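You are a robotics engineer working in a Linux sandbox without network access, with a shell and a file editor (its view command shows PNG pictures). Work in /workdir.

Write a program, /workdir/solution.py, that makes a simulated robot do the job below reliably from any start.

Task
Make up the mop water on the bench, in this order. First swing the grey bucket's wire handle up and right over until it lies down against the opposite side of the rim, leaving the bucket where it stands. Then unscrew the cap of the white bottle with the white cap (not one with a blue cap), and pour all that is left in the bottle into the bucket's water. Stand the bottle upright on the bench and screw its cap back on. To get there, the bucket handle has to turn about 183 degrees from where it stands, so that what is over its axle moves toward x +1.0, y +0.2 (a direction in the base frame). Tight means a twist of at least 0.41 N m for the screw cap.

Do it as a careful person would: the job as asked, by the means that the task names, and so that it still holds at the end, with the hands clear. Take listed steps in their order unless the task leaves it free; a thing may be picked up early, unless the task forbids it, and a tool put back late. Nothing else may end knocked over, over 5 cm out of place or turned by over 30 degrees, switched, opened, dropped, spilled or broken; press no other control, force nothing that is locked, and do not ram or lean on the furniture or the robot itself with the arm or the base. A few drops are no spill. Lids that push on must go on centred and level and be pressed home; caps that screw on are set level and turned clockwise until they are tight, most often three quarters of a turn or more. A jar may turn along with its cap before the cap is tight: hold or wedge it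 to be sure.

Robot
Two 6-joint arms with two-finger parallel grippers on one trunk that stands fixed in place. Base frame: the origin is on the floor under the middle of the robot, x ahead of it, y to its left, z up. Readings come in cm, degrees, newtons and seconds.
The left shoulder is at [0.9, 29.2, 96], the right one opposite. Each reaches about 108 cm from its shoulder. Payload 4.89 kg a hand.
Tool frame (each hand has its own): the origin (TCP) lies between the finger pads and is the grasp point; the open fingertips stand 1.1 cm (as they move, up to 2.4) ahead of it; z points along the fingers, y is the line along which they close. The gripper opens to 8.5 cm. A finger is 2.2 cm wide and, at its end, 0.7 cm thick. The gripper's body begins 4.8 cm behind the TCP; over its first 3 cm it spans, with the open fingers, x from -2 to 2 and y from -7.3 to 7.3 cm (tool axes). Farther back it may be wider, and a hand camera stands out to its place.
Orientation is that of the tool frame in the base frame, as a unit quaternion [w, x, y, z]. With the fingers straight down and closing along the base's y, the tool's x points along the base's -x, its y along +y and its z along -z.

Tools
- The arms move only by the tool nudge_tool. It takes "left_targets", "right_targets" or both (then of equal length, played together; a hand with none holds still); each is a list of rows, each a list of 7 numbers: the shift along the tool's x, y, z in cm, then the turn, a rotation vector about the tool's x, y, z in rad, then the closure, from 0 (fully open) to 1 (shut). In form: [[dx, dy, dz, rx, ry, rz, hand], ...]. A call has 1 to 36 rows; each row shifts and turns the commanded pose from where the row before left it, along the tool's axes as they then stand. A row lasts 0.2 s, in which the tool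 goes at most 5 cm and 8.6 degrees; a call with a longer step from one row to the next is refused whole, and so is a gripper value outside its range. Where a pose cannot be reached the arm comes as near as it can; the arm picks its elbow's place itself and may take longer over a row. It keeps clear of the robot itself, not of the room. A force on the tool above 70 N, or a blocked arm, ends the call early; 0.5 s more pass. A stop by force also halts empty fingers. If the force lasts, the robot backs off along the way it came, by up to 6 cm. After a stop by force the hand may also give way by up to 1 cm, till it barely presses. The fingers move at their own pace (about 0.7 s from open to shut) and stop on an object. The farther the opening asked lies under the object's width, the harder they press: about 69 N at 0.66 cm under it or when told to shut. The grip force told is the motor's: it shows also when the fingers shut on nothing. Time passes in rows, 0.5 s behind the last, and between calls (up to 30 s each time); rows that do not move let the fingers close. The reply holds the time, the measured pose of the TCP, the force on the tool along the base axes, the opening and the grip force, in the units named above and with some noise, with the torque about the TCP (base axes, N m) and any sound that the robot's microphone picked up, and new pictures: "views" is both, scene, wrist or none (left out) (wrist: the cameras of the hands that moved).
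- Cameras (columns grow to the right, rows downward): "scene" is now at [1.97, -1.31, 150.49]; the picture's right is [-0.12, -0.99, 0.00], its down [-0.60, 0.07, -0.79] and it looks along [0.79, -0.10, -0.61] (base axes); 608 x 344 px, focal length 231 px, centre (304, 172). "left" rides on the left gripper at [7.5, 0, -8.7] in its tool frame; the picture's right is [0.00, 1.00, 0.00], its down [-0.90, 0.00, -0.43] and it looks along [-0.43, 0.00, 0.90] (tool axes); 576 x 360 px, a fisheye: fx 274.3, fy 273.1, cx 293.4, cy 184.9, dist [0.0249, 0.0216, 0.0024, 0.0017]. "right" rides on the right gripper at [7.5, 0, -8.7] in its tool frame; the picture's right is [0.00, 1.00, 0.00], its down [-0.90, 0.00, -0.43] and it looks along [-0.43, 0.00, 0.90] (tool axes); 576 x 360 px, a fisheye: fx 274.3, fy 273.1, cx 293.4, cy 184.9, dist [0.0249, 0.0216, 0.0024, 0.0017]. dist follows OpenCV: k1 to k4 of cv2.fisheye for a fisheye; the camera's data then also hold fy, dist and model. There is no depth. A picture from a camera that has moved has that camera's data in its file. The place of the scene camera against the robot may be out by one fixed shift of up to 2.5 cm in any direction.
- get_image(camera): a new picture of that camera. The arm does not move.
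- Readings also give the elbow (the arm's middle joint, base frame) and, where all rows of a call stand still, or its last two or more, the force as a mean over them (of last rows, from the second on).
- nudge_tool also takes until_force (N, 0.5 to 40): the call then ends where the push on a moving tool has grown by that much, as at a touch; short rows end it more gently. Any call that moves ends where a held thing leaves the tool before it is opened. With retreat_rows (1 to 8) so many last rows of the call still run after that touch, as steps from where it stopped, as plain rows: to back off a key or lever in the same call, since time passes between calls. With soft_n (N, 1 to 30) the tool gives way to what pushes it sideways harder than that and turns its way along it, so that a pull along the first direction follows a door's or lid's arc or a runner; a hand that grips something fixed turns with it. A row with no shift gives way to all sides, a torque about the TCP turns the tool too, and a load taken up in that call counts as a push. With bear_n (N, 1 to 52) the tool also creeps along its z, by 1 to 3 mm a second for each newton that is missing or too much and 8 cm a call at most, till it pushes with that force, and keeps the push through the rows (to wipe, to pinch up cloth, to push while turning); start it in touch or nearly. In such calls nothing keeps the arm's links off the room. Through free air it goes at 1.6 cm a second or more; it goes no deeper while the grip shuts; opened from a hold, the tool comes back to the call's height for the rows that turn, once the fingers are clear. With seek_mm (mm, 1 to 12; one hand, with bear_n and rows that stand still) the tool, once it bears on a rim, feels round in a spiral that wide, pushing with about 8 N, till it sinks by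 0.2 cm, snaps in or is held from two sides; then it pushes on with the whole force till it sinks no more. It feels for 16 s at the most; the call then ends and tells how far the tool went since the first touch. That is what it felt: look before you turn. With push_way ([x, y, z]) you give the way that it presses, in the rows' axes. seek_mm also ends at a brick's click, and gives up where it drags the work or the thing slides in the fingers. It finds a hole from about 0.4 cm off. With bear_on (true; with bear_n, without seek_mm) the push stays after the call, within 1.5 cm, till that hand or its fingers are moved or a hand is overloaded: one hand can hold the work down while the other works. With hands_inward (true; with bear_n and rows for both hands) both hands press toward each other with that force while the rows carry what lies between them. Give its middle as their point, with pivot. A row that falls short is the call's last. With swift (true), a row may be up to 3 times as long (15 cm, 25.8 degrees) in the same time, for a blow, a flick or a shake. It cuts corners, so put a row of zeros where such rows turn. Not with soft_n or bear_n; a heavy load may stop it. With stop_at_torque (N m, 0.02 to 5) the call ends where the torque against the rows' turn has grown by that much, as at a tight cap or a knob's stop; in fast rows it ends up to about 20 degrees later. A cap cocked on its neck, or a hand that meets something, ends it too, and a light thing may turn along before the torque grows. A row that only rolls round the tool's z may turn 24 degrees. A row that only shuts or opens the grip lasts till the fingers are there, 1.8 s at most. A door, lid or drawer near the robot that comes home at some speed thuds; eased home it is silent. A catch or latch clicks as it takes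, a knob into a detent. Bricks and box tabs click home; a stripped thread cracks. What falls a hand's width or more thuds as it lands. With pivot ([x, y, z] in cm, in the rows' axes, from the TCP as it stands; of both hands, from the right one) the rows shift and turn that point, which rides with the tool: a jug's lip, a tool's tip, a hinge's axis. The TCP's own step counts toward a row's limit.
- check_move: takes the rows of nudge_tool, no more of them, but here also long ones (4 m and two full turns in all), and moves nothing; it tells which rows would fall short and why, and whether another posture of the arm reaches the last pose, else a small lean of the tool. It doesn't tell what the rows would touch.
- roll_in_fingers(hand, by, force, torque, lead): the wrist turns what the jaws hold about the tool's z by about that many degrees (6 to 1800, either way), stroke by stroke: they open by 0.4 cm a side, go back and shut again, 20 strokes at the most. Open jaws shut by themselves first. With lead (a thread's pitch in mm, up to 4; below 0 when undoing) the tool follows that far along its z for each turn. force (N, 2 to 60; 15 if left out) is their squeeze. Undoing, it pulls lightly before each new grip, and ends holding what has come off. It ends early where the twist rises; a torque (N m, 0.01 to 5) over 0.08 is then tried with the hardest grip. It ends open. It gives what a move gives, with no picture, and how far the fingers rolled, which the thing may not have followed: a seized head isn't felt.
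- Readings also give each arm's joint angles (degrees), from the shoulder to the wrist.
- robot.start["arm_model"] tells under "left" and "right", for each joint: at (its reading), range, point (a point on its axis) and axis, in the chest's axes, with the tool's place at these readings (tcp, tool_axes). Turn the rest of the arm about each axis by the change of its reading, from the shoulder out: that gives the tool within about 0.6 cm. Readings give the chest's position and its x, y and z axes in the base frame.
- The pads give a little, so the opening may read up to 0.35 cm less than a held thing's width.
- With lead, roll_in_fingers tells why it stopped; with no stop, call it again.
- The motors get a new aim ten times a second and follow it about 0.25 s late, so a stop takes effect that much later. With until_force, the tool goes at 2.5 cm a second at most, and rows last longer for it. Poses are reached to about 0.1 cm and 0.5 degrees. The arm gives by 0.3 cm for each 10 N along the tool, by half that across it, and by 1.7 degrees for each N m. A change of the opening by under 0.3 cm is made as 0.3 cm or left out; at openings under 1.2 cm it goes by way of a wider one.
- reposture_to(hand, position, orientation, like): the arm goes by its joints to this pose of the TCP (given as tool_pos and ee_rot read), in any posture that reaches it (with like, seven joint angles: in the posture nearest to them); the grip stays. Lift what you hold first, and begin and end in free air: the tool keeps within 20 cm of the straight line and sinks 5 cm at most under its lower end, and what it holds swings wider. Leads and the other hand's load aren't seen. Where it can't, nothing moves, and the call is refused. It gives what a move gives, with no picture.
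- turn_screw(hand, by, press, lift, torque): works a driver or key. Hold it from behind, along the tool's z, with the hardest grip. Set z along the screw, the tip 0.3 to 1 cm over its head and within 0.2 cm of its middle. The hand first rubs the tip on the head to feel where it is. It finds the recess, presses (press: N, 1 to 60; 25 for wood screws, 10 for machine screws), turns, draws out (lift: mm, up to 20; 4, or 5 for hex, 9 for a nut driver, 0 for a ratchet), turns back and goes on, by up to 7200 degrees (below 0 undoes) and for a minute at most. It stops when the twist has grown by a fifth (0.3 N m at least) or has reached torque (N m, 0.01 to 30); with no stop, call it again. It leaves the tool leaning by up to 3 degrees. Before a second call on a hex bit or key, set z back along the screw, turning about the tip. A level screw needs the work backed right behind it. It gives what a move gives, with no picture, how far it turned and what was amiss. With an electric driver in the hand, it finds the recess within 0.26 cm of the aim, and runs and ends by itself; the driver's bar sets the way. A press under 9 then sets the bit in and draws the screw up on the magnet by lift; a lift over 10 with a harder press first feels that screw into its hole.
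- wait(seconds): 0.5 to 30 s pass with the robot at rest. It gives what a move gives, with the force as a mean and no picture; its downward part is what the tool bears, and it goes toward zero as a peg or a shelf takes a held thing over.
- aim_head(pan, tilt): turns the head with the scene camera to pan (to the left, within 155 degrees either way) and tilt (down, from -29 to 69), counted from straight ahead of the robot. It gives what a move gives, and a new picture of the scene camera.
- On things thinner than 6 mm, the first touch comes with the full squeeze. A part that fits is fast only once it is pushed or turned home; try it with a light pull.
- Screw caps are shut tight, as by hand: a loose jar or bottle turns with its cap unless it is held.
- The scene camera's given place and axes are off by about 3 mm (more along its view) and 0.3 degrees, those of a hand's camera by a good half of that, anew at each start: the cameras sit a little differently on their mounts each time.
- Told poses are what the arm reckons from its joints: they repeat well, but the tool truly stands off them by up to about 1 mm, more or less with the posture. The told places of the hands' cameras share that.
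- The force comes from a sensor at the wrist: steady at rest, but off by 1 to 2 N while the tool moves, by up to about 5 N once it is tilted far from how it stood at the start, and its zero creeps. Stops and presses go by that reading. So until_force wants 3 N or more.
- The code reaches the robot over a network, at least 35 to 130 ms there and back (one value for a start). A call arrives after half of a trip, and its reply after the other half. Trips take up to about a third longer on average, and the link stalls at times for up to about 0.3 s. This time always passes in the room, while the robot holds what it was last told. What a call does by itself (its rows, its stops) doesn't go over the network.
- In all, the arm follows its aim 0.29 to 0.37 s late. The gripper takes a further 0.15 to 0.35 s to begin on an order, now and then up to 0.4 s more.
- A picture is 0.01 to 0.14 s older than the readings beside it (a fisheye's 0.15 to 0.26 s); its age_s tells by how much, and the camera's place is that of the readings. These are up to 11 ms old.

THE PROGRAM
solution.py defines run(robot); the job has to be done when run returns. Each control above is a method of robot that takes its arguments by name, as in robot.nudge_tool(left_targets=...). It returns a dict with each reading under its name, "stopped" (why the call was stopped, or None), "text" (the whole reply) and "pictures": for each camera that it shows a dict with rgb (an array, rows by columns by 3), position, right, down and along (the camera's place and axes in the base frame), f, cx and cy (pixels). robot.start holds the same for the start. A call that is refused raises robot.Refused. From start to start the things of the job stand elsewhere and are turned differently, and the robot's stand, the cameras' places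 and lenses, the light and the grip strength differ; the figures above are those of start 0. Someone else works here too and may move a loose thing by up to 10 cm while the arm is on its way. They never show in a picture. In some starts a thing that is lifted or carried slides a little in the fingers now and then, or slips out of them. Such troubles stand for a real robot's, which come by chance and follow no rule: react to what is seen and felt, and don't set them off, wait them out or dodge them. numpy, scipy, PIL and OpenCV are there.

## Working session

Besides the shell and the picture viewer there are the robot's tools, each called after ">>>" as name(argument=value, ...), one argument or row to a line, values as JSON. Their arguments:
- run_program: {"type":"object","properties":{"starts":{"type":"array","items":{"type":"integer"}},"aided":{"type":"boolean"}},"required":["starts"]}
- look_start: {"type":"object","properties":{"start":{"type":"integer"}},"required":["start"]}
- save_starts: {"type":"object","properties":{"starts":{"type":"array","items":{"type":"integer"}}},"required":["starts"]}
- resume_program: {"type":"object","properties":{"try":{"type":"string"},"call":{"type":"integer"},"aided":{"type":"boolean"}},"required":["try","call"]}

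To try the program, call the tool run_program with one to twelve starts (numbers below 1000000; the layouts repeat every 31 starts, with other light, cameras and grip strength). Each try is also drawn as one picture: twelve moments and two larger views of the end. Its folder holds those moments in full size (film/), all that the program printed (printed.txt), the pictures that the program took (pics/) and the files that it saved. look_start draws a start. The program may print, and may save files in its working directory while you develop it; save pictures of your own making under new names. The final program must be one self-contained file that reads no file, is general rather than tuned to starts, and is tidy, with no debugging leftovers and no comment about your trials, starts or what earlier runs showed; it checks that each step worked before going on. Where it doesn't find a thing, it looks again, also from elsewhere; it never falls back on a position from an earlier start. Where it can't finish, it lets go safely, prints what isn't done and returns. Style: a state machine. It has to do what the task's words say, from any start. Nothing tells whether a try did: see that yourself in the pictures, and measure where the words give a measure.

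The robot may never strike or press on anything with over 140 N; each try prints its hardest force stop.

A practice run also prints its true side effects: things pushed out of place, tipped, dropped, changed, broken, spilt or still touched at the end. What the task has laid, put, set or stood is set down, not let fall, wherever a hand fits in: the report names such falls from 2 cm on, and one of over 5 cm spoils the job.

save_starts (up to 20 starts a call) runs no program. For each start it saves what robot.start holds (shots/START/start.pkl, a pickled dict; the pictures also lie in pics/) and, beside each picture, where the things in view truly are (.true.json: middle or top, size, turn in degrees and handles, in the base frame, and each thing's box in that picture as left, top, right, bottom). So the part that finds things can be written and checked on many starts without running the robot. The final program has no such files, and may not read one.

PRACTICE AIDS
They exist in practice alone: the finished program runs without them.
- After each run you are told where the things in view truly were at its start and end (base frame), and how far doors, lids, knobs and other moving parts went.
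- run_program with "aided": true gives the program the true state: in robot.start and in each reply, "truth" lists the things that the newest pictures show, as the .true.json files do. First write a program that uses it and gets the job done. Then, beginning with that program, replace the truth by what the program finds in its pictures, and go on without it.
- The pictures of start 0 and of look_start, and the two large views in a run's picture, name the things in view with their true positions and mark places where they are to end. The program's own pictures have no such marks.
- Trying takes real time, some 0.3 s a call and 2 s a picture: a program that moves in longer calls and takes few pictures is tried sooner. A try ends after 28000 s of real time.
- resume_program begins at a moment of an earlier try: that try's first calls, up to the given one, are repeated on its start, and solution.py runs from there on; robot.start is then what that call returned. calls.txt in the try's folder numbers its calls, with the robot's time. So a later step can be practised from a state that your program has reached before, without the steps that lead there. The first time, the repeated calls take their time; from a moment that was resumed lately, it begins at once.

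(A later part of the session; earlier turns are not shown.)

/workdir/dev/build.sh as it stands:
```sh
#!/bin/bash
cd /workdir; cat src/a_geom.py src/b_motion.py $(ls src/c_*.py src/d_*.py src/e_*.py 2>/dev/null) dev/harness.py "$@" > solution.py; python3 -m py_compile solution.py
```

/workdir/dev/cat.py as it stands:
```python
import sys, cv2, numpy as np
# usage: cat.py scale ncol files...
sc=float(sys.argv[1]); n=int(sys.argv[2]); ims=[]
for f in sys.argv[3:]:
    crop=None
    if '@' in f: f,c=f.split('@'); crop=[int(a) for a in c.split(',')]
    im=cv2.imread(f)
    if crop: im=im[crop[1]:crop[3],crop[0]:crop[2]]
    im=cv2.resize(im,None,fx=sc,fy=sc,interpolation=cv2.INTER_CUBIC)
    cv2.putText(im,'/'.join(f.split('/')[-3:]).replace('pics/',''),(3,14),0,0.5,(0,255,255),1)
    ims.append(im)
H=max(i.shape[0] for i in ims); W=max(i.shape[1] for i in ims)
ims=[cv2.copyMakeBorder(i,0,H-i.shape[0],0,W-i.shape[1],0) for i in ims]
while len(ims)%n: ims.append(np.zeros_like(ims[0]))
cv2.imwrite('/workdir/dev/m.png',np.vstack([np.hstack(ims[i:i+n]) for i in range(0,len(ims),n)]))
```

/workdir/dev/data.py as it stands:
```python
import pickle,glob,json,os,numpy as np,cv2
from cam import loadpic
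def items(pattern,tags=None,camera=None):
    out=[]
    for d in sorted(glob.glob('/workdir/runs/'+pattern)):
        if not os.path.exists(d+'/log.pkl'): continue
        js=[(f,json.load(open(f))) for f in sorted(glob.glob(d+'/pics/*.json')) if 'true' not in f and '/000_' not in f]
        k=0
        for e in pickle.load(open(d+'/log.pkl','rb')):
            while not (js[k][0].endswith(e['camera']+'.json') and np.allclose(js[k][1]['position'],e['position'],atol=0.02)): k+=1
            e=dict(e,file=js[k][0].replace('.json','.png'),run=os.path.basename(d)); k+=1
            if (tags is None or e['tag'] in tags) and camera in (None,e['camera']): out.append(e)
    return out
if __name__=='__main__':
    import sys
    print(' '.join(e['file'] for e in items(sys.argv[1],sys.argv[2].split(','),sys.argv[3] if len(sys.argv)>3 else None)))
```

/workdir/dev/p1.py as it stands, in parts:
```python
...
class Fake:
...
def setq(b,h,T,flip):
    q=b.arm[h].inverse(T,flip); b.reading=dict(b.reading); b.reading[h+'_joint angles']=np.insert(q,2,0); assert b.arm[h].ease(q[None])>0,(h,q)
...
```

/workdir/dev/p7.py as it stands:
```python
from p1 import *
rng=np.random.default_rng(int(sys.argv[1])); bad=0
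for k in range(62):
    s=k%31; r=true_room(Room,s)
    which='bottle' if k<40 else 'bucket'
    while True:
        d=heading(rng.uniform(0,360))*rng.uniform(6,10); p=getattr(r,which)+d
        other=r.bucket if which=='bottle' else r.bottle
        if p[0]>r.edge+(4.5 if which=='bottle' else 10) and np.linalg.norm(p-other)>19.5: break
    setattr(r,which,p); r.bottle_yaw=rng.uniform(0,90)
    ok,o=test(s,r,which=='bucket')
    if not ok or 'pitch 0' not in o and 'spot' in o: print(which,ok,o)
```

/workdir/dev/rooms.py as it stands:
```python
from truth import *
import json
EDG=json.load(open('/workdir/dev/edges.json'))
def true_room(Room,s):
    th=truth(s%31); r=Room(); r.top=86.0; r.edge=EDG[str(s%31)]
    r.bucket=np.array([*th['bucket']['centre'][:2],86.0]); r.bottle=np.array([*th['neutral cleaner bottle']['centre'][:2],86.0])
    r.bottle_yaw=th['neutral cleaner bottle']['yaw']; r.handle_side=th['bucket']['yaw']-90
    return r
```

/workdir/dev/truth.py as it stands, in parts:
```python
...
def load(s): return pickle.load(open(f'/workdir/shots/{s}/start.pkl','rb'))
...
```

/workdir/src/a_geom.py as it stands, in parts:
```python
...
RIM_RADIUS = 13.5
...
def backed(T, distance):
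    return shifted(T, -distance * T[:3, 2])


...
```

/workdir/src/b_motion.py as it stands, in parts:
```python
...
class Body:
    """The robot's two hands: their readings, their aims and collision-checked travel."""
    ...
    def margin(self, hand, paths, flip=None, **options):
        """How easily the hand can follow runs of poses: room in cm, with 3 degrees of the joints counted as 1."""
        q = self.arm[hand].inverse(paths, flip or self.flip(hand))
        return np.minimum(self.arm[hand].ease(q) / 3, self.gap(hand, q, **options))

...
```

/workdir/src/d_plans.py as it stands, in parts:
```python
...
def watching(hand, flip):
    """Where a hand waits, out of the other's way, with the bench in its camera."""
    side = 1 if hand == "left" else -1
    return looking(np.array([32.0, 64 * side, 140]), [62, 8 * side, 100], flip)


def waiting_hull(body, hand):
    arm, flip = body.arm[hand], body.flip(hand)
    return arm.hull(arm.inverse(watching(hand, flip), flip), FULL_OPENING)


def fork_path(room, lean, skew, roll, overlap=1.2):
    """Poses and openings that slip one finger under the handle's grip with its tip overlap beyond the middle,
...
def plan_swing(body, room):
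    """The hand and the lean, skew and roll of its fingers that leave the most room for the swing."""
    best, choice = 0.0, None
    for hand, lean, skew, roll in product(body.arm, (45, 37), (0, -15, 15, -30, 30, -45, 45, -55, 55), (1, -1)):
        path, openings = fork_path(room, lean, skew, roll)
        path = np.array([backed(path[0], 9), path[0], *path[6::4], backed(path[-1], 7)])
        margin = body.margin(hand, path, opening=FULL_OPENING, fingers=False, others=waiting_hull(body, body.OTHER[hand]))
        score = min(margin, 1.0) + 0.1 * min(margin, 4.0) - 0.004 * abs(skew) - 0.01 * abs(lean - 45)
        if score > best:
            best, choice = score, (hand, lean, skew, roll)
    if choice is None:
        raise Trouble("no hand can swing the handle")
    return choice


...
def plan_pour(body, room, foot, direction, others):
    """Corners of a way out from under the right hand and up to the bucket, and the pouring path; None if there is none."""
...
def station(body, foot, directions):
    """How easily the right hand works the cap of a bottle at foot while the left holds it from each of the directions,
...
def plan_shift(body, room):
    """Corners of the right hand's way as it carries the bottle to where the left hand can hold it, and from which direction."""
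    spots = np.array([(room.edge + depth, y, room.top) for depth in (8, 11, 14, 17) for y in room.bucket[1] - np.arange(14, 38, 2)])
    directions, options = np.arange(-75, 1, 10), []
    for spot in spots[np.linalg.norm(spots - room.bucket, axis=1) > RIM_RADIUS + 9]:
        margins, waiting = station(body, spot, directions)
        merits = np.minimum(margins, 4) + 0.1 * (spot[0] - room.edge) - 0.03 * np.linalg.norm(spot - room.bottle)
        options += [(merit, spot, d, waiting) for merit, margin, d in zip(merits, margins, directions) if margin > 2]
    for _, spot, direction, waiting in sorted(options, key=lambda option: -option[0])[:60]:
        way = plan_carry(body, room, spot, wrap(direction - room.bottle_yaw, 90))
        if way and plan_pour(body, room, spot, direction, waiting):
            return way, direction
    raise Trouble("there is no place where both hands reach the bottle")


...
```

```bash
cd /workdir/dev; (python3 p7.py 1 > /tmp/a.txt & python3 p7.py 2 > /tmp/b.txt; wait); cat /tmp/a.txt /tmp/b.txt
```

```text
bottle True  6 B[71. 20.] b[77.2 -8.4] e52 spot [ 69.4 -14. ] dB=34 pitch 15 tw 17 hold -5 m=4.2 out [60.2 -4.8] pour -45 -1 0.3s
bottle True 27 B[63.2  4.5] b[ 73.  -14.2] e47 spot [ 58.4 -31.5] dB=36 pitch 15 tw -30 hold -15 m=3.6 out [ 48.6 -17.6] pour -30 1 0.4s
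bottle True 29 B[66.8 22.4] b[ 82.9 -10.2] e52 spot [ 69.4 -13.6] dB=36 pitch 15 tw -6 hold -5 m=3.8 out [60.2 -4.4] pour -30 -1 0.3s
bottle True  6 B[71. 20.] b[80.4 -9.7] e52 spot [ 69.4 -14. ] dB=34 pitch 15 tw -43 hold -5 m=4.2 out [60.2 -4.8] pour -45 -1 0.3s
bucket False 25 B[63.4 17.4] b[ 63.8 -39.1] e47 no hand can swing the handlespot [ 58.4 -18.6] dB=36 pitch 0 tw -17 hold -15 m=4.6 out [50.9 -7.9] pour 0 1 0.7s
bottle True  0 B[62.3  6.6] b[ 70.2 -12. ] e47 spot [ 58.4 -29.4] dB=36 pitch 30 tw 2 hold -15 m=3.8 out [ 50.9 -18.8] pour -30 -1 0.4s
bottle True 28 B[66. 15.] b[ 84.2 -31.5] e47 spot [ 61.4 -21. ] dB=36 pitch 15 tw -25 hold -15 m=4.3 out [ 53.9 -10.4] pour -30 -1 0.3s
bottle True 29 B[66.8 22.4] b[ 88.9 -13.5] e52 spot [ 69.4 -13.6] dB=36 pitch 15 tw 45 hold -5 m=3.8 out [60.2 -4.4] pour -30 -1 0.3s
bottle True  0 B[62.3  6.6] b[ 65.3 -13.2] e47 spot [ 58.4 -29.4] dB=36 pitch 15 tw -16 hold -15 m=3.8 out [ 50.9 -18.8] pour -30 -1 0.3s
bucket False 15 B[69.5 13.9] b[ 55.  -28.9] e47 no hand can swing the handlespot [ 64.4 -22.1] dB=36 pitch 0 tw -33 hold -15 m=4.6 out [ 56.9 -11.4] pour 0 -1 0.7s
bucket False 20 B[53.8  5.5] b[ 68.6 -39.2] e42 ('left', 45, -30, 1)     m=1.5 there is no place where both hands reach the bottle 0.5s
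bucket False 25 B[60.2 -1.4] b[ 63.8 -39.1] e47 ('left', 45, -45, 1)     m=1.4 there is no place where both hands reach the bottle 0.5s
bucket True 27 B[69.1  3.1] b[ 64.4 -17.8] e47 ('right', 45, -45, 1)    m=0.4 spot [ 64.4 -32.9] dB=36 pitch 15 tw 4 hold -15 m=4.2 out [ 54.6 -19. ] pour 0 1 0.8s
```

```bash
cd /workdir/dev; cat > p9.py <<'E'
from p1 import *
for s,B in ((20,[53.8,5.5]),(25,[60.2,-1.4]),(8,[64,-10]),(27,[58,-3])):
    r=true_room(Room,s); r.bucket=np.array([*B,86.]); b=Body(Fake(load(s)),r)
    setq(b,'left',watching('left',1),1); setq(b,'right',watching('right',1),1)
    D=np.arange(-75,1,10)
    for depth in (8,11,14,17):
        o=''
        for dy in range(20,50,4):
            spot=np.array([r.edge+depth,B[1]-dy,86]); m,w=station(b,spot,D); k=m.argmax()
            o+=f' {dy}:{m[k]:.1f}@{D[k]}{"+" if plan_pour(b,r,spot,D[k],w) else "-"}'
        print(s,depth,o)
for s,B in ((25,[63.4,17.4]),(15,[69.5,13.9]),(15,[62.3,18.7]),(15,[62.3,25]),(15,[58,12]),(25,[61,8.1]),(0,[62.3,14])):
    r=true_room(Room,s); r.bucket=np.array([*B,86.]); b=Body(Fake(load(s)),r); res=[]
    for hand,lean,skew,roll in product(b.arm,(52,45,37,30),(0,-15,15,-30,30,-45,45,-55,55,-63,63),(1,-1)):
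        path,_=fork_path(r,lean,skew,roll); path=np.array([backed(path[0],9),path[0],*path[6::4],backed(path[-1],7)])
        res.append((round(float(b.margin(hand,path,opening=8.5,fingers=False,others=waiting_hull(b,b.OTHER[hand]))),1),hand,lean,skew,roll))
    print(s,B,sorted(res)[::-1][:6])
E
python3 p9.py
```

```text
20 8  20:-3.6@-5- 24:-1.2@-5- 28:0.3@-5+ 32:1.3@-15+ 36:0.4@-25- 40:0.8@-25+ 44:2.3@-35- 48:0.2@-45+
20 11  20:-5.0@-5- 24:-3.3@-5- 28:-0.0@-5+ 32:-0.6@-15- 36:0.5@-15+ 40:1.6@-25+ 44:0.4@-35- 48:1.8@-35-
20 14  20:-6.3@-5- 24:-4.8@-5- 28:-1.7@-5- 32:1.1@-5+ 36:0.5@-15+ 40:0.3@-15- 44:1.2@-25+ 48:0.1@-25+
20 17  20:-8.3@-5- 24:-5.4@-5- 28:-3.0@-5- 32:-0.8@-5- 36:0.6@-5+ 40:1.1@-5- 44:1.2@-15+ 48:0.4@-25+
25 8  20:-2.5@-5- 24:-0.2@-5- 28:-0.8@-5+ 32:0.1@-15+ 36:1.1@-25+ 40:0.1@-35- 44:2.5@-35+ 48:1.2@-45-
25 11  20:-4.6@-5- 24:-2.4@-5- 28:0.7@-5+ 32:0.9@-5+ 36:1.0@-15+ 40:2.3@-25+ 44:1.0@-35- 48:-5.1@-55-
25 14  20:-5.2@-5- 24:-4.3@-5- 28:-1.1@-5- 32:1.5@-5+ 36:1.2@-15- 40:0.3@-25- 44:-1.5@-35- 48:-90.0@-75-
25 17  20:-7.5@-5- 24:-5.0@-5- 28:-2.6@-5- 32:-0.2@-5- 36:-0.6@-15- 40:-2.7@-25- 44:-6.0@-45- 48:-90.0@-75-
8 8  20:-3.4@-5- 24:-1.1@-5- 28:-1.7@-15- 32:-2.7@-25- 36:-6.1@-45- 40:-90.0@-75- 44:-90.0@-75- 48:-90.0@-75-
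8 11  20:-5.0@-5- 24:-3.1@-5- 28:-3.7@-15- 32:-6.9@-35- 36:-8.0@-45- 40:-90.0@-75- 44:-90.0@-75- 48:-90.0@-75-
8 14  20:-6.1@-5- 24:-6.8@-15- 28:-7.8@-25- 32:-8.3@-65- 36:-90.0@-75- 40:-90.0@-75- 44:-90.0@-75- 48:-90.0@-75-
8 17  20:-8.2@-5- 24:-8.3@-15- 28:-8.3@-55- 32:-8.5@-55- 36:-90.0@-75- 40:-90.0@-75- 44:-90.0@-75- 48:-90.0@-75-
27 8  20:-4.1@-5- 24:-1.7@-5- 28:-1.5@-5+ 32:-0.9@-15- 36:-0.0@-25- 40:-0.9@-35- 44:1.1@-35- 48:-4.9@-55-
27 11  20:-4.9@-5- 24:-3.7@-5- 28:-0.4@-5- 32:0.8@-5- 36:0.6@-15- 40:0.3@-25- 44:-4.8@-45- 48:-90.0@-75-
27 14  20:-6.8@-5- 24:-4.9@-5- 28:-2.2@-5- 32:-0.0@-5- 36:-0.5@-15- 40:-4.9@-35- 44:-5.8@-45- 48:-90.0@-75-
27 17  20:-8.3@-5- 24:-6.1@-5- 28:-4.3@-5- 32:-4.8@-15- 36:-5.5@-25- 40:-5.6@-35- 44:-90.0@-75- 48:-90.0@-75-
25 [63.4, 17.4] [(1.3, 'left', 52, -45, 1), (1.3, 'left', 52, -45, -1), (-30.0, 'left', 52, -55, 1), (-30.0, 'left', 52, -55, -1), (-30.0, 'left', 52, -63, 1), (-30.0, 'left', 52, -63, -1)]
15 [69.5, 13.9] [(0.6, 'right', 37, -63, -1), (0.5, 'right', 52, -55, -1), (0.4, 'right', 52, -55, 1), (0.2, 'right', 45, -63, -1), (-0.1, 'right', 45, -55, 1), (-0.1, 'right', 45, -55, -1)]
15 [62.3, 18.7] [(1.4, 'right', 30, -55, -1), (1.3, 'right', 52, -45, 1), (1.3, 'right', 52, -45, -1), (1.3, 'right', 37, -55, -1), (1.0, 'right', 30, -55, 1), (0.9, 'right', 45, -55, -1)]
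15 [62.3, 25] [(1.4, 'right', 30, -55, -1), (1.3, 'right', 37, -55, -1), (1.0, 'right', 30, -55, 1), (0.9, 'right', 45, -55, -1), (0.7, 'right', 37, -55, 1), (0.5, 'right', 52, -55, -1)]
15 [58, 12] [(1.7, 'right', 37, -45, 1), (1.7, 'right', 37, -45, -1), (1.5, 'right', 45, -45, 1), (1.5, 'right', 45, -45, -1), (1.4, 'right', 30, -55, -1), (1.3, 'right', 52, -45, 1)]
25 [61, 8.1] [(1.5, 'left', 45, -45, 1), (1.5, 'left', 45, -45, -1), (1.4, 'left', 30, -55, -1), (1.3, 'left', 52, -45, 1), (1.3, 'left', 52, -45, -1), (1.3, 'left', 37, -55, -1)]
0 [62.3, 14] [(1.5, 'left', 45, -45, 1), (1.5, 'left', 45, -45, -1), (1.3, 'left', 52, -45, 1), (1.3, 'left', 52, -45, -1), (-30.0, 'left', 52, -55, 1), (-30.0, 'left', 52, -55, -1)]
```

```bash
cd /workdir && python3 - <<'E'
p='src/d_plans.py'; s=open(p).read()
s=s.replace("np.arange(14, 38, 2)","np.arange(24, 46, 2)").replace("np.arange(-75, 1, 10)","np.arange(-53, 4, 4)")
s=s.replace("for spot in spots[np.linalg.norm(spots - room.bucket, axis=1) > RIM_RADIUS + 9]:","for spot in spots:")
s=s.replace("if margin > 2]","if margin > 1.2]")
s=s.replace("(45, 37), (0, -15, 15, -30, 30, -45, 45, -55, 55)","(45, 37, 52), (0, -15, 15, -30, 30, -45, 45, -55, 55)")
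open(p,'w').write(s)
E
cd dev; (python3 p7.py 1 > /tmp/a.txt & python3 p7.py 2 > /tmp/b.txt; wait); cat /tmp/a.txt /tmp/b.txt | grep False; python3 p1.py | cut -c1-170 | awk 'NR%3==0'; cd ..; dev/build.sh dev/a2.py
```

```text
 2 B[63. 23.] b[ 71. -25.] e47 ('left', 45, 0, 1)       m=1.1 spot [ 64.4 -21. ] dB=44 pitch 0 tw -31 hold -21 m=5.3 out [51.6 -9.8] pour -30 -1 1.4s
 5 B[66. 15.] b[ 64.5 -31.7] e47 ('left', 45, -15, 1)     m=1.5 spot [ 64.4 -29. ] dB=44 pitch 0 tw 34 hold -25 m=5.2 out [ 52.4 -17. ] pour -15 -1 1.4s
 8 B[69.8 -3.6] b[ 73.3 -37.4] e52 ('left', 45, -45, -1)    m=1.2 spot [ 60.4 -37.6] dB=35 pitch 0 tw 20 hold -21 m=4.2 out [ 52.2 -22.7] pour -30 1 1.0s
11 B[64.1 22.3] b[ 74.3 -28.1] e47 ('left', 45, -15, 1)     m=1.5 hold -28 m=3.4 out [ 59.3 -20.1] pour -30 -1 1.0s
14 B[66. 15.] b[ 60.3 -18.8] e47 ('left', 45, -15, 1)     m=1.5 hold -15 m=3.4 out [52.8 -8.2] pour -30 -1 0.6s
17 B[69.2 17.1] b[ 70.2 -25.1] e52 ('left', 45, -30, 1)     m=1.4 spot [ 69.4 -24.9] dB=42 pitch 0 tw 13 hold -17 m=5.7 out [ 60.1 -10.6] pour -30 -1 1.3s
20 B[61. 10.] b[ 68.6 -39.2] e42 ('left', 45, -30, 1)     m=1.4 spot [ 59.4 -34. ] dB=44 pitch 0 tw 27 hold -29 m=4.0 out [ 48.2 -21.2] pour -30 -1 1.5s
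23 B[64.3 15.6] b[ 64.3 -16.7] e47 ('left', 45, -15, 1)     m=1.5 spot [ 64.4 -22.4] dB=38 pitch 0 tw -43 hold -13 m=4.1 out [ 50.1 -13.1] pour -15 -1 1.4s
26 B[57.9 17.8] b[ 64.9 -29.7] e42 ('left', 45, 0, 1)       m=1.1 spot [ 59.4 -26.2] dB=44 pitch 0 tw 20 hold -25 m=4.2 out [ 47.4 -14.2] pour -30 -1 1.4s
29 B[66.8 22.4] b[ 79.6 -17. ] e52 ('left', 45, -15, 1)     m=1.5 spot [ 69.4 -17.6] dB=40 pitch 0 tw 34 hold -13 m=4.2 out [55.1 -8.3] pour -30 -1 1.3s
```

>>> run_program(
  starts=[170,168,201,202,203,204,205,206,207,213,215,216],
)

```text
start 170: the program ran to its end; ended at 397 s after 137 calls; force stops 0; side effects: none; picture: runs/024_start170/film.png
truly, at the start (base frame, cm): bucket handle middle [75.2, 15.6, 109.8], turned to 93.0 degrees (shut 93.0, open -93.0); neutral cleaner bottle middle [55.0, -28.9, 96.6], turned -160.0 degrees; bucket middle [62.3, 18.7, 99.2], turned 77.0 degrees; pad bench top top [92.3, 10.0, 86.0], turned -90.0 degrees; screw cap middle [55.0, -28.9, 106.6], turned -160.0 degrees
truly, at the end (base frame, cm): bucket handle middle [49.4, 21.8, 109.8], turned to -93.0 degrees (shut 93.0, open -93.0); neutral cleaner bottle middle [65.5, -25.4, 96.6], turned 149.0 degrees; bucket middle [62.3, 18.7, 99.2], turned 76.0 degrees; pad bench top top [92.3, 10.0, 86.0], turned -90.0 degrees
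truly, parts that move: bucket handle turns from 93 (shut) to -93 (open) degrees: 93 at the start, -93 to 93 on the way, -93 at the end; brush drawer slides from 0 (shut) to 400 (open) mm: 0 at the start, 0 to 0 on the way, 0 at the end; glove drawer slides from 0 (shut) to 400 (open) mm: 0 at the start, 0 to 0 on the way, 0 at the end

start 168: the program ran to its end; ended at 348 s after 124 calls; force stops 0; side effects: none; picture: runs/024_start168/film.png
truly, at the start (base frame, cm): bucket handle middle [43.5, 18.9, 109.8], turned to 93.0 degrees (shut 93.0, open -93.0); neutral cleaner bottle middle [60.6, -28.2, 96.6], turned 143.0 degrees; bucket middle [56.3, 22.3, 99.2], turned -75.0 degrees; pad bench top top [87.3, 10.0, 86.0], turned -90.0 degrees; screw cap middle [60.6, -28.2, 106.6], turned 143.0 degrees
truly, at the end (base frame, cm): neutral cleaner bottle middle [60.0, -21.7, 96.6], turned 163.0 degrees; bucket middle [56.3, 22.2, 99.2], turned -75.0 degrees; pad bench top top [87.3, 10.0, 86.0], turned -90.0 degrees
truly, parts that move: bucket handle turns from 93 (shut) to -93 (open) degrees: 93 at the start, -93 to 93 on the way, -93 at the end; brush drawer slides from 0 (shut) to 400 (open) mm: 0 at the start, 0 to 0 on the way, 0 at the end; glove drawer slides from 0 (shut) to 400 (open) mm: 0 at the start, 0 to 0 on the way, 0 at the end

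start 201: the program ran to its end; ended at 406 s after 130 calls; force stops 0; side effects: none; picture: runs/024_start201/film.png
truly, at the start (base frame, cm): bucket handle middle [75.2, 15.6, 109.8], turned to 93.0 degrees (shut 93.0, open -93.0); neutral cleaner bottle middle [55.0, -28.9, 96.6], turned -160.0 degrees; bucket middle [62.3, 18.7, 99.2], turned 77.0 degrees; pad bench top top [92.3, 10.0, 86.0], turned -90.0 degrees; screw cap middle [55.0, -28.9, 106.6], turned -160.0 degrees
truly, at the end (base frame, cm): bucket handle middle [49.4, 21.9, 109.8], turned to -93.0 degrees (shut 93.0, open -93.0); neutral cleaner bottle middle [64.3, -25.1, 96.6], turned 160.0 degrees; bucket middle [62.3, 18.7, 99.2], turned 76.0 degrees; pad bench top top [92.3, 10.0, 86.0], turned -90.0 degrees
truly, parts that move: bucket handle turns from 93 (shut) to -93 (open) degrees: 93 at the start, -93 to 93 on the way, -93 at the end; brush drawer slides from 0 (shut) to 400 (open) mm: 0 at the start, 0 to 0 on the way, 0 at the end; glove drawer slides from 0 (shut) to 400 (open) mm: 0 at the start, 0 to 0 on the way, 0 at the end

start 202: the program ran to its end; ended at 338 s after 124 calls; force stops 0; side effects: none; picture: runs/024_start202/film.png
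truly, at the start (base frame, cm): bucket handle middle [55.5, -1.5, 109.8], turned to 93.0 degrees (shut 93.0, open -93.0); neutral cleaner bottle middle [65.3, -23.6, 96.6], turned 54.0 degrees; bucket middle [67.6, 3.9, 99.2], turned -66.0 degrees; screw cap middle [65.3, -23.6, 106.6], turned 54.0 degrees
truly, at the end (base frame, cm): bucket handle middle [79.8, 9.2, 109.8], turned to -93.0 degrees (shut 93.0, open -93.0); neutral cleaner bottle middle [65.1, -35.7, 96.6], turned 84.0 degrees; bucket middle [67.6, 3.9, 99.2], turned -66.0 degrees; pad bench top top [97.3, 15.0, 86.0], turned -90.0 degrees; screw cap middle [65.1, -35.7, 106.9], turned 59.0 degrees; glove drawer middle [74.0, -40.7, 71.9], slid to 0.0 (shut 0.0, open 40.0); sponge middle [96.0, -45.0, 87.6]; damp mop pad middle [93.0, -14.0, 86.5], its own corners [[86.9, 5.9, 86.5], [85.6, -33.5, 86.5], [99.1, -33.9, 86.5], [100.4, 5.4, 86.5]], 100% lying open
truly, parts that move: bucket handle turns from 93 (shut) to -93 (open) degrees: 93 at the start, -93 to 93 on the way, -93 at the end; brush drawer slides from 0 (shut) to 400 (open) mm: 0 at the start, 0 to 0 on the way, 0 at the end; glove drawer slides from 0 (shut) to 400 (open) mm: 0 at the start, 0 to 0 on the way, 0 at the end

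start 203: the program ran to its end; ended at 355 s after 124 calls; force stops 0; side effects: none; picture: runs/024_start203/film.png
truly, at the start (base frame, cm): bucket handle middle [71.2, 4.0, 109.8], turned to 93.0 degrees (shut 93.0, open -93.0); neutral cleaner bottle middle [70.2, -25.1, 96.6], turned 150.0 degrees; bucket middle [69.2, 17.1, 99.2], turned 9.0 degrees
truly, at the end (base frame, cm): bucket handle middle [67.2, 30.2, 109.8], turned to -93.0 degrees (shut 93.0, open -93.0); neutral cleaner bottle middle [69.6, -24.9, 96.6], turned 173.0 degrees; bucket middle [69.2, 17.1, 99.2], turned 9.0 degrees; pad bench top top [97.3, 15.0, 86.0], turned -90.0 degrees
truly, parts that move: bucket handle turns from 93 (shut) to -93 (open) degrees: 93 at the start, -93 to 93 on the way, -93 at the end; brush drawer slides from 0 (shut) to 400 (open) mm: 0 at the start, 0 to 0 on the way, 0 at the end; glove drawer slides from 0 (shut) to 400 (open) mm: 0 at the start, 0 to 0 on the way, 0 at the end

start 204: the program ran to its end; ended at 334 s after 109 calls; force stops 0; side effects: none; picture: runs/024_start204/film.png
truly, at the start (base frame, cm): bucket handle middle [61.0, 6.7, 109.8], turned to 93.0 degrees (shut 93.0, open -93.0); neutral cleaner bottle middle [58.3, -16.0, 96.6], turned -99.0 degrees; bucket middle [61.0, 20.0, 99.2], turned 0.0 degrees; pad bench top top [87.3, 15.0, 86.0], turned -90.0 degrees; screw cap middle [58.3, -16.0, 106.6], turned -99.0 degrees
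truly, at the end (base frame, cm): bucket handle middle [61.0, 33.2, 109.8], turned to -93.0 degrees (shut 93.0, open -93.0); neutral cleaner bottle middle [58.3, -16.2, 96.6], turned -93.0 degrees; bucket middle [61.0, 20.0, 99.2], turned 0.0 degrees; pad bench top top [87.3, 15.0, 86.0], turned -90.0 degrees
truly, parts that move: bucket handle turns from 93 (shut) to -93 (open) degrees: 93 at the start, -93 to 93 on the way, -93 at the end; brush drawer slides from 0 (shut) to 400 (open) mm: 0 at the start, 0 to 0 on the way, 0 at the end; glove drawer slides from 0 (shut) to 400 (open) mm: 0 at the start, 0 to 0 on the way, 0 at the end

start 205: the program ran to its end; ended at 356 s after 124 calls; force stops 0; side effects: none; picture: runs/024_start205/film.png
truly, at the start (base frame, cm): bucket handle middle [65.0, 8.5, 109.8], turned to 93.0 degrees (shut 93.0, open -93.0); neutral cleaner bottle middle [70.1, -22.7, 96.6], turned 11.0 degrees; bucket middle [63.1, 21.6, 99.2], turned 8.0 degrees; pad bench top top [92.3, 10.0, 86.0], turned -90.0 degrees
truly, at the end (base frame, cm): bucket handle middle [61.2, 34.7, 109.8], turned to -93.0 degrees (shut 93.0, open -93.0); neutral cleaner bottle middle [63.9, -22.1, 96.6], turned -31.0 degrees; bucket middle [63.1, 21.6, 99.2], turned 8.0 degrees; pad bench top top [92.3, 10.0, 86.0], turned -90.0 degrees
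truly, parts that move: bucket handle turns from 93 (shut) to -93 (open) degrees: 93 at the start, -93 to 93 on the way, -93 at the end; brush drawer slides from 0 (shut) to 400 (open) mm: 0 at the start, 0 to 0 on the way, 0 at the end; glove drawer slides from 0 (shut) to 400 (open) mm: 0 at the start, 0 to 0 on the way, 0 at the end

start 206: the program ran to its end; ended at 361 s after 124 calls; force stops 0; side effects: none; picture: runs/024_start206/film.png
truly, at the start (base frame, cm): bucket handle middle [61.0, -3.3, 109.8], turned to 93.0 degrees (shut 93.0, open -93.0); neutral cleaner bottle middle [68.6, -39.2, 96.6], turned -56.0 degrees; bucket middle [61.0, 10.0, 99.2], turned 0.0 degrees
truly, at the end (base frame, cm): bucket handle middle [61.0, 23.3, 109.8], turned to -93.0 degrees (shut 93.0, open -93.0); neutral cleaner bottle middle [60.2, -34.0, 96.6], turned -26.0 degrees; bucket middle [61.0, 10.0, 99.2], turned 0.0 degrees; pad bench top top [87.3, 5.0, 86.0], turned -90.0 degrees; screw cap middle [60.2, -34.0, 106.6], turned -113.0 degrees
truly, parts that move: bucket handle turns from 93 (shut) to -93 (open) degrees: 93 at the start, -93 to 93 on the way, -93 at the end; brush drawer slides from 0 (shut) to 400 (open) mm: 0 at the start, 0 to 0 on the way, 0 at the end; trigger turns from 0 (shut) to 20 (open) degrees: -0 at the start, -0 to -0 on the way, -0 at the end; glove drawer slides from 0 (shut) to 400 (open) mm: 0 at the start, 0 to 0 on the way, 0 at the end

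start 207: the program ran to its end; ended at 321 s after 108 calls; force stops 0; side effects: none; picture: runs/024_start207/film.png
truly, at the start (base frame, cm): bucket handle middle [71.0, 6.7, 109.8], turned to 93.0 degrees (shut 93.0, open -93.0); neutral cleaner bottle middle [69.6, -29.8, 96.6], turned 141.0 degrees; bucket middle [71.0, 20.0, 99.2], turned 0.0 degrees
truly, at the end (base frame, cm): bucket handle middle [71.0, 33.2, 109.8], turned to -93.0 degrees (shut 93.0, open -93.0); neutral cleaner bottle middle [70.0, -29.7, 96.6], turned 143.0 degrees; bucket middle [71.0, 20.0, 99.2], turned 0.0 degrees; pad bench top top [97.3, 15.0, 86.0], turned -90.0 degrees
truly, parts that move: bucket handle turns from 93 (shut) to -93 (open) degrees: 93 at the start, -93 to 93 on the way, -93 at the end; brush drawer slides from 0 (shut) to 400 (open) mm: 0 at the start, 0 to 0 on the way, 0 at the end; glove drawer slides from 0 (shut) to 400 (open) mm: 0 at the start, 0 to 0 on the way, 0 at the end

start 213: the program ran to its end; ended at 340 s after 120 calls; force stops 0; side effects: none; picture: runs/024_start213/film.png
truly, at the start (base frame, cm): bucket handle middle [63.5, -8.8, 109.8], turned to 93.0 degrees (shut 93.0, open -93.0); neutral cleaner bottle middle [64.4, -17.8, 96.6], turned 36.0 degrees; bucket middle [63.2, 4.5, 99.2], turned 1.0 degrees; screw cap middle [64.4, -17.8, 106.6], turned 36.0 degrees
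truly, at the end (base frame, cm): bucket handle middle [62.9, 17.8, 109.8], turned to -93.0 degrees (shut 93.0, open -93.0); neutral cleaner bottle middle [61.8, -33.4, 96.6], turned 74.0 degrees; bucket middle [63.2, 4.5, 99.2], turned 1.0 degrees; pad bench top top [92.3, 10.0, 86.0], turned -90.0 degrees
truly, parts that move: bucket handle turns from 93 (shut) to -93 (open) degrees: 93 at the start, -93 to 93 on the way, -93 at the end; brush drawer slides from 0 (shut) to 400 (open) mm: 0 at the start, 0 to 0 on the way, 0 at the end; glove drawer slides from 0 (shut) to 400 (open) mm: 0 at the start, 0 to 0 on the way, 0 at the end

start 215: the program ran to its end; ended at 353 s after 124 calls; force stops 0; side effects: none; picture: runs/024_start215/film.png
truly, at the start (base frame, cm): bucket handle middle [68.9, 9.3, 109.8], turned to 93.0 degrees (shut 93.0, open -93.0); neutral cleaner bottle middle [79.6, -17.0, 96.6], turned -137.0 degrees; bucket middle [66.8, 22.4, 99.2], turned 9.0 degrees; pad bench top top [97.3, 10.0, 86.0], turned -90.0 degrees
truly, at the end (base frame, cm): bucket handle middle [64.7, 35.5, 109.8], turned to -93.0 degrees (shut 93.0, open -93.0); neutral cleaner bottle middle [69.6, -17.3, 96.6], turned -99.0 degrees; bucket middle [66.8, 22.4, 99.2], turned 9.0 degrees; pad bench top top [97.3, 10.0, 86.0], turned -90.0 degrees
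truly, parts that move: bucket handle turns from 93 (shut) to -93 (open) degrees: 93 at the start, -93 to 93 on the way, -93 at the end; brush drawer slides from 0 (shut) to 400 (open) mm: 0 at the start, 0 to 0 on the way, 0 at the end; glove drawer slides from 0 (shut) to 400 (open) mm: 0 at the start, 0 to 0 on the way, 0 at the end

start 216: the program ran to its end; ended at 329 s after 109 calls; force stops 0; side effects: none; picture: runs/024_start216/film.png
truly, at the start (base frame, cm): bucket handle middle [60.3, 9.3, 109.8], turned to 93.0 degrees (shut 93.0, open -93.0); neutral cleaner bottle middle [58.0, -16.2, 96.6], turned -17.0 degrees; bucket middle [60.6, 22.6, 99.2], turned -1.0 degrees; pad bench top top [92.3, 15.0, 86.0], turned -90.0 degrees; screw cap middle [58.0, -16.2, 106.6], turned -17.0 degrees
truly, at the end (base frame, cm): bucket handle middle [60.9, 35.9, 109.8], turned to -93.0 degrees (shut 93.0, open -93.0); neutral cleaner bottle middle [58.1, -16.3, 96.6], turned -14.0 degrees; bucket middle [60.6, 22.6, 99.2], turned -2.0 degrees; pad bench top top [92.3, 15.0, 86.0], turned -90.0 degrees
truly, parts that move: bucket handle turns from 93 (shut) to -93 (open) degrees: 93 at the start, -93 to 93 on the way, -93 at the end; brush drawer slides from 0 (shut) to 400 (open) mm: 0 at the start, 0 to 0 on the way, 0 at the end; glove drawer slides from 0 (shut) to 400 (open) mm: 0 at the start, 0 to 0 on the way, 0 at the end
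```

```bash
cd /workdir && cat > dev/key.py <<'E'
import sys,re,glob
for d in sorted(glob.glob('/workdir/runs/'+sys.argv[1])):
    L=[l.rstrip() for l in open(d+'/printed.txt') if l.strip()]
    st=[l[6:] for l in L if l.startswith('=====')]
    from collections import Counter
    c=Counter(st); rep={k:v for k,v in c.items() if v>(2 if k in('survey','find_handle') else 1) or k in('recover','search_bottle','give_up')}
    felt=[round(float(l.split()[-1]),2) for l in L if '> felt' in l]
    rolled=[m for l in L for m in re.findall(r'fingers rolled: (\S+)',l)]
    msgs=[l[:110] for l in L if not l.startswith((' ','='))]
    tag='';w=[];stops=[];seek=0
    for l in L:
        if l.startswith('====='): tag=l[6:]
        if tag=='pour' and ' wait ' in l: w.append(float(re.search(r'F=\[[^,]*,[^,]*,([^\]]*)\]',l).group(1)))
        if 'heard' in l: stops.append(tag[:6]+':'+l.split('heard:')[1][:12])
        if 'STOP' in l and (tag=='swing_handle' or 'as much as was asked' not in l) and 'roll_' not in l: stops.append(tag[:6]+':'+l.split('STOP: stopped')[-1][:11]+l.split('):')[-1][:25])
        if 'seek_mm' in l: seek+=1
    held=[round(float(re.search(r'\(\[([^\]]*)\]',l).group(1).split(',')[2]),1) for l in L if 'held_bottle' in l]
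    print(d.split('/')[-1],'shift' if 'shift_bottle' in st else '',rep or '','felt',felt,'roll',rolled,'dw',round(w[-1]-w[0],1) if w else None,'held',held,'seek',seek,stops or '',msgs if msgs!=['The mop water is made up.'] else 'OK')
E
python3 dev/key.py '024*'; awk '/===== seat_cap/{f=1} f' runs/024_start202/printed.txt | cut -c1-420 | grep -v '^ *$'
```

```text
024_start168 shift  felt [107.5, 107.54] roll ['-331.0', '279.0'] dw 0.9 held [89.8, 117.4, 90.1] seek 1 ['seat_c: in row 10  it sank and bears again,'] OK
024_start170 shift  felt [107.47, 107.46] roll ['-331.0', '278.0'] dw 1.5 held [86.1, 86.1, 117.8, 90.0] seek 1 ['seat_c: in row 10  it sank and bears again,'] OK
024_start201 shift  felt [107.43, 107.45] roll ['-331.0', '276.0'] dw 1.2 held [89.8, 117.4, 89.7] seek 1  OK
024_start202 shift {'pour': 2, 'recover': 1, 'give_up': 1} felt [107.48] roll ['-331.0'] dw -0.3 held [85.3, 85.4, 114.5, 90.2] seek 0  ['seat_cap: the cap has left the right hand', 'Not done: screwing the cap back on']
024_start203 shift  felt [107.42, 107.42] roll ['-331.0', '279.0'] dw 2.0 held [90.1, 117.6, 90.2] seek 1 ['seat_c: in row 10  it sank and bears again,'] OK
024_start204   felt [107.43, 107.43] roll ['-331.0', '275.0'] dw 1.2 held [89.7, 117.3, 90.2] seek 1 ['seat_c: in row 10  it sank and bears again,'] OK
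024_start205 shift  felt [107.55, 107.51] roll ['-331.0', '277.0'] dw 0.8 held [89.6, 117.2, 85.8] seek 0  OK
024_start206 shift  felt [107.5, 107.51] roll ['-331.0', '274.0'] dw 0.6 held [89.9, 117.5, 90.0] seek 1 ['seat_c: in row 10  it sank and bears again,'] OK
024_start207   felt [107.51, 107.52] roll ['-331.0', '280.0'] dw 1.9 held [90.0, 117.4, 89.8] seek 0  OK
024_start213 shift  felt [107.48, 107.5] roll ['-331.0', '279.0'] dw 1.2 held [89.8, 117.3, 90.4] seek 1 ['seat_c: in row 10  it sank and bears again,'] OK
024_start215 shift  felt [107.52, 107.49] roll ['-331.0', '279.0'] dw 1.5 held [89.9, 117.5, 89.9] seek 1 ['seat_c: in row 10  it sank and bears again,'] OK
024_start216   felt [107.52, 107.54] roll ['-331.0', '276.0'] dw 1.4 held [89.7, 117.5, 90.2] seek 0  OK
===== seat_cap
seat_cap: the cap has left the right hand
   #117 get_i {'camera': 'scene'} t=None
   #118 get_i {'camera': 'left'} t=None
   #119 get_i {'camera': 'right'} t=None
===== recover
===== give_up
   #120 nudge  t=329.6 Rx1 p=[66.03,-36.03,118.08] F=[0.1,-0.3,0.4] T=[0.09,0.02,0.01] w=8.52 g=0.2 q=[-7,14,0,69,83,90,0]
   #121 nudge {'until_force': 5} t=330.8 Lx19 p=[65.07,-35.44,98.89] F=[11.9,-0.5,-0.3] T=[-0.09,-0.17,-0.57] w=6.64 g=66.2 q=[53,66,0,30,7,-126,0] STOP: stopped in row 3 (left hand): the force on the tool changed by as much as was asked; the commanded pose now lies on the row's line, as far along as the tool got || 
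   #122 nudge  t=332.1 Lx1 p=[65.07,-35.44,98.89] F=[11.8,0.1,-1.1] T=[-0.12,-0.16,-0.61] w=8.52 g=0.1 q=[53,66,0,30,7,-126,0]
   #123 nudge {'until_force': 15} t=336.8 Lx9 p=[55.5,-32.52,98.91] F=[11.6,-0.2,-1.1] T=[-0.1,-0.17,-0.56] w=8.52 g=0.0 q=[58,53,0,56,19,-131,1]
   #124 nudge  t=337.7 Lx1 p=[55.51,-32.52,98.89] F=[11.6,0.0,-0.8] T=[-0.1,-0.13,-0.58] w=8.52 g=0.1 q=[58,53,0,56,19,-131,1]
Not done: screwing the cap back on
```

```bash
cd /workdir && awk '/===== hold_bottle/{f=1} /===== seat_cap/{f=0} f' runs/024_start202/printed.txt | sed -E 's/STOP: stopped in (row [0-9]+).*/STOP \1/; s/ q=\[[^]]*\]//g' | cut -c1-300 | grep -v '^ *$' | tail -58; cd dev; python3 cat.py 1.0 2 $(python3 data.py 024_start202 prelift,recover,lift_bottle,stand_bottle | tr ' ' '\n' | tail -8)
```

```text
   #65 get_i {'camera': 'right'} t=None
   #66 nudge  t=163.1 Rx6 p=[66.29,-35.96,117.98] F=[0.1,-0.7,-0.5] T=[0.11,0.01,0.02] w=6.04 g=0.0
  > find_bottle (array([ 66.08, -36.04,  85.84]), np.float64(75.0), np.float64(0.6388891042629067))
   #67 nudge  t=165.3 Rx5 p=[66.11,-36.01,111.19] F=[-0.2,-0.3,0.1] T=[0.08,-0.01,0.03] w=6.04 g=0.0
   #68 nudge  t=166.8 Rx1 p=[66.11,-36.01,111.17] F=[-0.1,-0.6,0.1] T=[0.12,0.0,0.02] w=0.0 g=51.7
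   #69 nudge {'until_force': 4} t=169.6 Rx22 p=[66.14,-35.99,109.87] F=[-0.4,-0.1,1.1] T=[0.02,-0.04,0.01] w=0.0 g=57.9 STOP row 11
   #70 nudge  t=170.7 Rx2 p=[66.07,-36.07,111.14] F=[0.4,-0.7,-1.2] T=[0.13,0.06,-0.01] w=0.0 g=51.7
   #71 nudge  t=172.4 Rx1 p=[66.07,-36.07,111.13] F=[0.3,-0.9,-1.0] T=[0.16,0.05,-0.01] w=6.0 g=0.1
  > felt 107.47913412123285
   #72 nudge {'until_force': 8} t=174.6 Rx7 p=[66.05,-36.08,108.0] F=[0.6,-0.6,0.3] T=[0.12,0.08,0.02] w=6.0 g=0.1
   #73 nudge  t=176.3 Rx1 p=[66.05,-36.07,108.02] F=[0.3,0.0,0.9] T=[0.13,0.03,0.03] w=3.36 g=67.9
   #74 roll_ {'hand': 'right', 'by': -900, 'force': 50, 'lead': -3} t=209.8 Rx0 p=[66.15,-36.05,108.89] F=[0.6,-0.5,-0.4] T=[0.11,0.07,0.01] w=3.4 g=0.0 STOP: it has come off its thread and is still held || fingers rolled: -331.0 | strokes: 4 | stopped: it has come off its thread and is still held
   #75 nudge {'until_force': 12} t=212.0 Rx7 p=[66.11,-36.07,111.37] F=[-0.2,-0.4,-0.6] T=[0.09,-0.02,0.01] w=3.4 g=0.0
   #76 nudge  t=213.7 Rx5 p=[66.04,-36.03,118.07] F=[0.6,-0.4,-0.4] T=[0.08,0.09,0.01] w=3.4 g=0.1
   #77 nudge  t=216.2 Rx9 p=[66.04,-36.03,118.07] F=[0.6,0.0,-0.8] T=[0.04,0.09,0.0] w=3.4 g=0.1
   #78 get_i {'camera': 'scene'} t=None
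===== lift_bottle
   #79 nudge  t=219.5 Lx8 p=[66.1,-35.91,102.94] F=[11.4,0.0,-3.7] T=[-0.16,-0.27,-0.57] w=6.64 g=68.1
   #80 nudge  t=222.6 Lx12 p=[56.75,-21.66,102.84] F=[11.9,0.3,-2.9] T=[-0.11,-0.16,-0.63] w=6.64 g=67.5
   #82 get_i {'camera': 'left'} t=None
  > find_held_bottle (array([ 57.86, -22.02,  85.3 ]), np.float64(0.20400790489092493))
   #84 get_i {'camera': 'left'} t=None
  > find_held_bottle (array([ 57.77, -22.17,  85.36]), np.float64(0.19227662098810097))
   #85 nudge {'until_force': 5} t=226.5 Lx3 p=[56.73,-21.7,102.79] F=[11.9,0.0,-0.3] T=[-0.08,-0.13,-0.61] w=6.64 g=67.9 STOP row 3
   #86 nudge  t=228.0 Lx1 p=[56.73,-21.69,102.79] F=[11.7,0.3,-0.6] T=[-0.1,-0.1,-0.61] w=8.48 g=0.1
   #87 nudge  t=229.7 Lx5 p=[57.73,-22.13,98.86] F=[11.5,0.3,-0.7] T=[-0.1,-0.11,-0.6] w=8.48 g=0.1
   #88 nudge  t=231.8 Lx1 p=[57.71,-22.13,98.87] F=[10.8,0.3,-0.5] T=[-0.09,-0.09,-0.59] w=6.76 g=66.4
   #89 nudge  t=234.9 Lx9 p=[56.83,-21.5,102.76] F=[11.1,0.5,-3.0] T=[-0.12,-0.19,-0.63] w=6.8 g=67.1
   #90 nudge  t=240.4 Lx23 p=[67.29,5.48,130.21] F=[10.9,-0.8,-3.1] T=[-0.19,-0.17,-0.77] w=6.8 g=66.7
===== pour
   #91 wait {'seconds': 1.5} t=242.5 Lx0 p=[67.3,5.48,130.2] F=[11.4,-0.8,-3.2] T=[-0.2,-0.21,-0.82] w=6.8 g=66.7 Rx0 p=[66.05,-36.02,118.08] F=[0.1,-0.8,-0.2] T=[0.13,0.03,0.01] w=3.4 g=0.2
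   #92 nudge  t=250.4 Lx36 p=[70.61,11.06,123.71] F=[11.7,-0.3,-3.0] T=[-0.2,-0.17,-0.88] w=6.8 g=66.9
   #93 nudge  t=255.2 Lx20 p=[67.3,5.37,125.68] F=[11.6,-0.6,-3.5] T=[-0.2,-0.22,-0.85] w=6.8 g=66.9
   #94 wait {'seconds': 2} t=257.8 Lx0 p=[67.31,5.39,125.67] F=[11.7,-0.7,-3.5] T=[-0.2,-0.22,-0.84] w=6.8 g=66.3 Rx0 p=[66.04,-36.03,118.07] F=[0.4,-0.8,-0.2] T=[0.15,0.05,0.03] w=3.4 g=0.3
   #95 wait {'seconds': 2} t=260.4 Lx0 p=[67.31,5.39,125.67] F=[11.7,-0.8,-3.6] T=[-0.21,-0.24,-0.84] w=6.8 g=66.5 Rx0 p=[66.04,-36.03,118.07] F=[0.3,-1.0,-0.2] T=[0.17,0.05,0.01] w=3.4 g=0.0
   #96 wait {'seconds': 2} t=263.0 Lx0 p=[67.31,5.39,125.67] F=[11.2,-0.6,-3.7] T=[-0.21,-0.24,-0.83] w=6.8 g=67.5 Rx0 p=[66.04,-36.03,118.08] F=[0.4,-0.8,-0.3] T=[0.13,0.07,0.01] w=3.4 g=0.1
   #97 nudge  t=269.3 Lx28 p=[67.3,5.37,130.23] F=[11.6,-0.9,-3.3] T=[-0.18,-0.2,-0.82] w=6.8 g=66.8
   #98 wait {'seconds': 1.5} t=271.4 Lx0 p=[67.32,5.38,130.24] F=[11.6,-0.7,-3.4] T=[-0.19,-0.21,-0.84] w=6.8 g=66.5 Rx0 p=[66.04,-36.03,118.07] F=[0.3,-1.1,-0.6] T=[0.19,0.04,0.01] w=3.4 g=0.1
===== pour
   #99 wait {'seconds': 1.5} t=273.5 Lx0 p=[67.32,5.38,130.24] F=[11.4,-1.0,-3.3] T=[-0.19,-0.21,-0.79] w=6.8 g=67.2 Rx0 p=[66.04,-36.03,118.08] F=[0.3,-0.8,-0.3] T=[0.15,0.05,0.01] w=3.4 g=0.1
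   #100 nudge  t=281.4 Lx36 p=[70.51,11.0,123.66] F=[11.6,-0.9,-2.9] T=[-0.18,-0.16,-0.81] w=6.8 g=66.9
   #101 nudge  t=286.1 Lx20 p=[67.32,5.39,125.74] F=[12.2,-0.8,-3.2] T=[-0.18,-0.19,-0.88] w=6.8 g=67.2
   #102 wait {'seconds': 2} t=288.8 Lx0 p=[67.33,5.41,125.74] F=[12.0,-0.7,-3.1] T=[-0.18,-0.18,-0.88] w=6.8 g=67.0 Rx0 p=[66.04,-36.03,118.08] F=[0.3,-1.1,-0.4] T=[0.19,0.04,0.01] w=3.4 g=0.0
   #103 wait {'seconds': 2} t=291.4 Lx0 p=[67.33,5.4,125.74] F=[12.0,-0.7,-3.1] T=[-0.18,-0.18,-0.89] w=6.8 g=66.8 Rx0 p=[66.04,-36.03,118.08] F=[0.3,-0.8,-0.3] T=[0.15,0.04,0.01] w=3.4 g=0.0
   #104 wait {'seconds': 2} t=294.0 Lx0 p=[67.33,5.4,125.74] F=[11.7,-0.6,-3.2] T=[-0.19,-0.19,-0.88] w=6.8 g=67.0 Rx0 p=[66.04,-36.03,118.08] F=[0.3,-0.5,-0.1] T=[0.1,0.03,0.0] w=3.4 g=0.0
   #105 nudge  t=300.3 Lx28 p=[67.33,5.41,130.2] F=[11.5,-0.6,-3.2] T=[-0.19,-0.18,-0.85] w=6.8 g=66.9
   #106 wait {'seconds': 1.5} t=302.4 Lx0 p=[67.32,5.39,130.21] F=[11.0,-0.7,-3.5] T=[-0.2,-0.23,-0.79] w=6.8 g=66.9 Rx0 p=[66.04,-36.03,118.07] F=[0.4,-0.7,-0.4] T=[0.13,0.05,0.01] w=3.4 g=0.0
===== stand_bottle
   #108 get_i {'camera': 'left'} t=None
  > find_held_bottle (array([ 66.47,   6.02, 114.52]), np.float64(0.1854094170987835))
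   #109 nudge  t=308.7 Lx21 p=[56.7,-21.65,108.75] F=[10.7,0.4,-2.4] T=[-0.1,-0.09,-0.6] w=6.8 g=66.9
   #110 nudge {'until_force': 8} t=317.4 Lx20 p=[65.97,-35.92,105.9] F=[11.1,0.3,-3.1] T=[-0.13,-0.21,-0.61] w=6.8 g=67.1
   #112 get_i {'camera': 'left'} t=None
  > find_held_bottle (array([ 65.06, -35.48,  90.21]), np.float64(0.21881871049338364))
   #113 nudge {'until_force': 5} t=322.8 Lx20 p=[66.0,-36.0,101.74] F=[11.1,0.1,-0.8] T=[-0.08,-0.21,-0.59] w=6.8 g=67.2 STOP row 17
   #114 nudge  t=324.1 Lx1 p=[65.99,-35.95,101.71] F=[11.0,0.1,-1.1] T=[-0.11,-0.15,-0.56] w=8.52 g=0.0
   #115 nudge  t=325.6 Lx4 p=[65.1,-35.42,98.89] F=[11.8,-0.4,-0.9] T=[-0.1,-0.12,-0.54] w=8.52 g=0.0
   #116 nudge  t=327.7 Lx1 p=[65.08,-35.44,98.9] F=[11.5,0.0,-1.1] T=[-0.08,-0.15,-0.62] w=6.64 g=66.2
```

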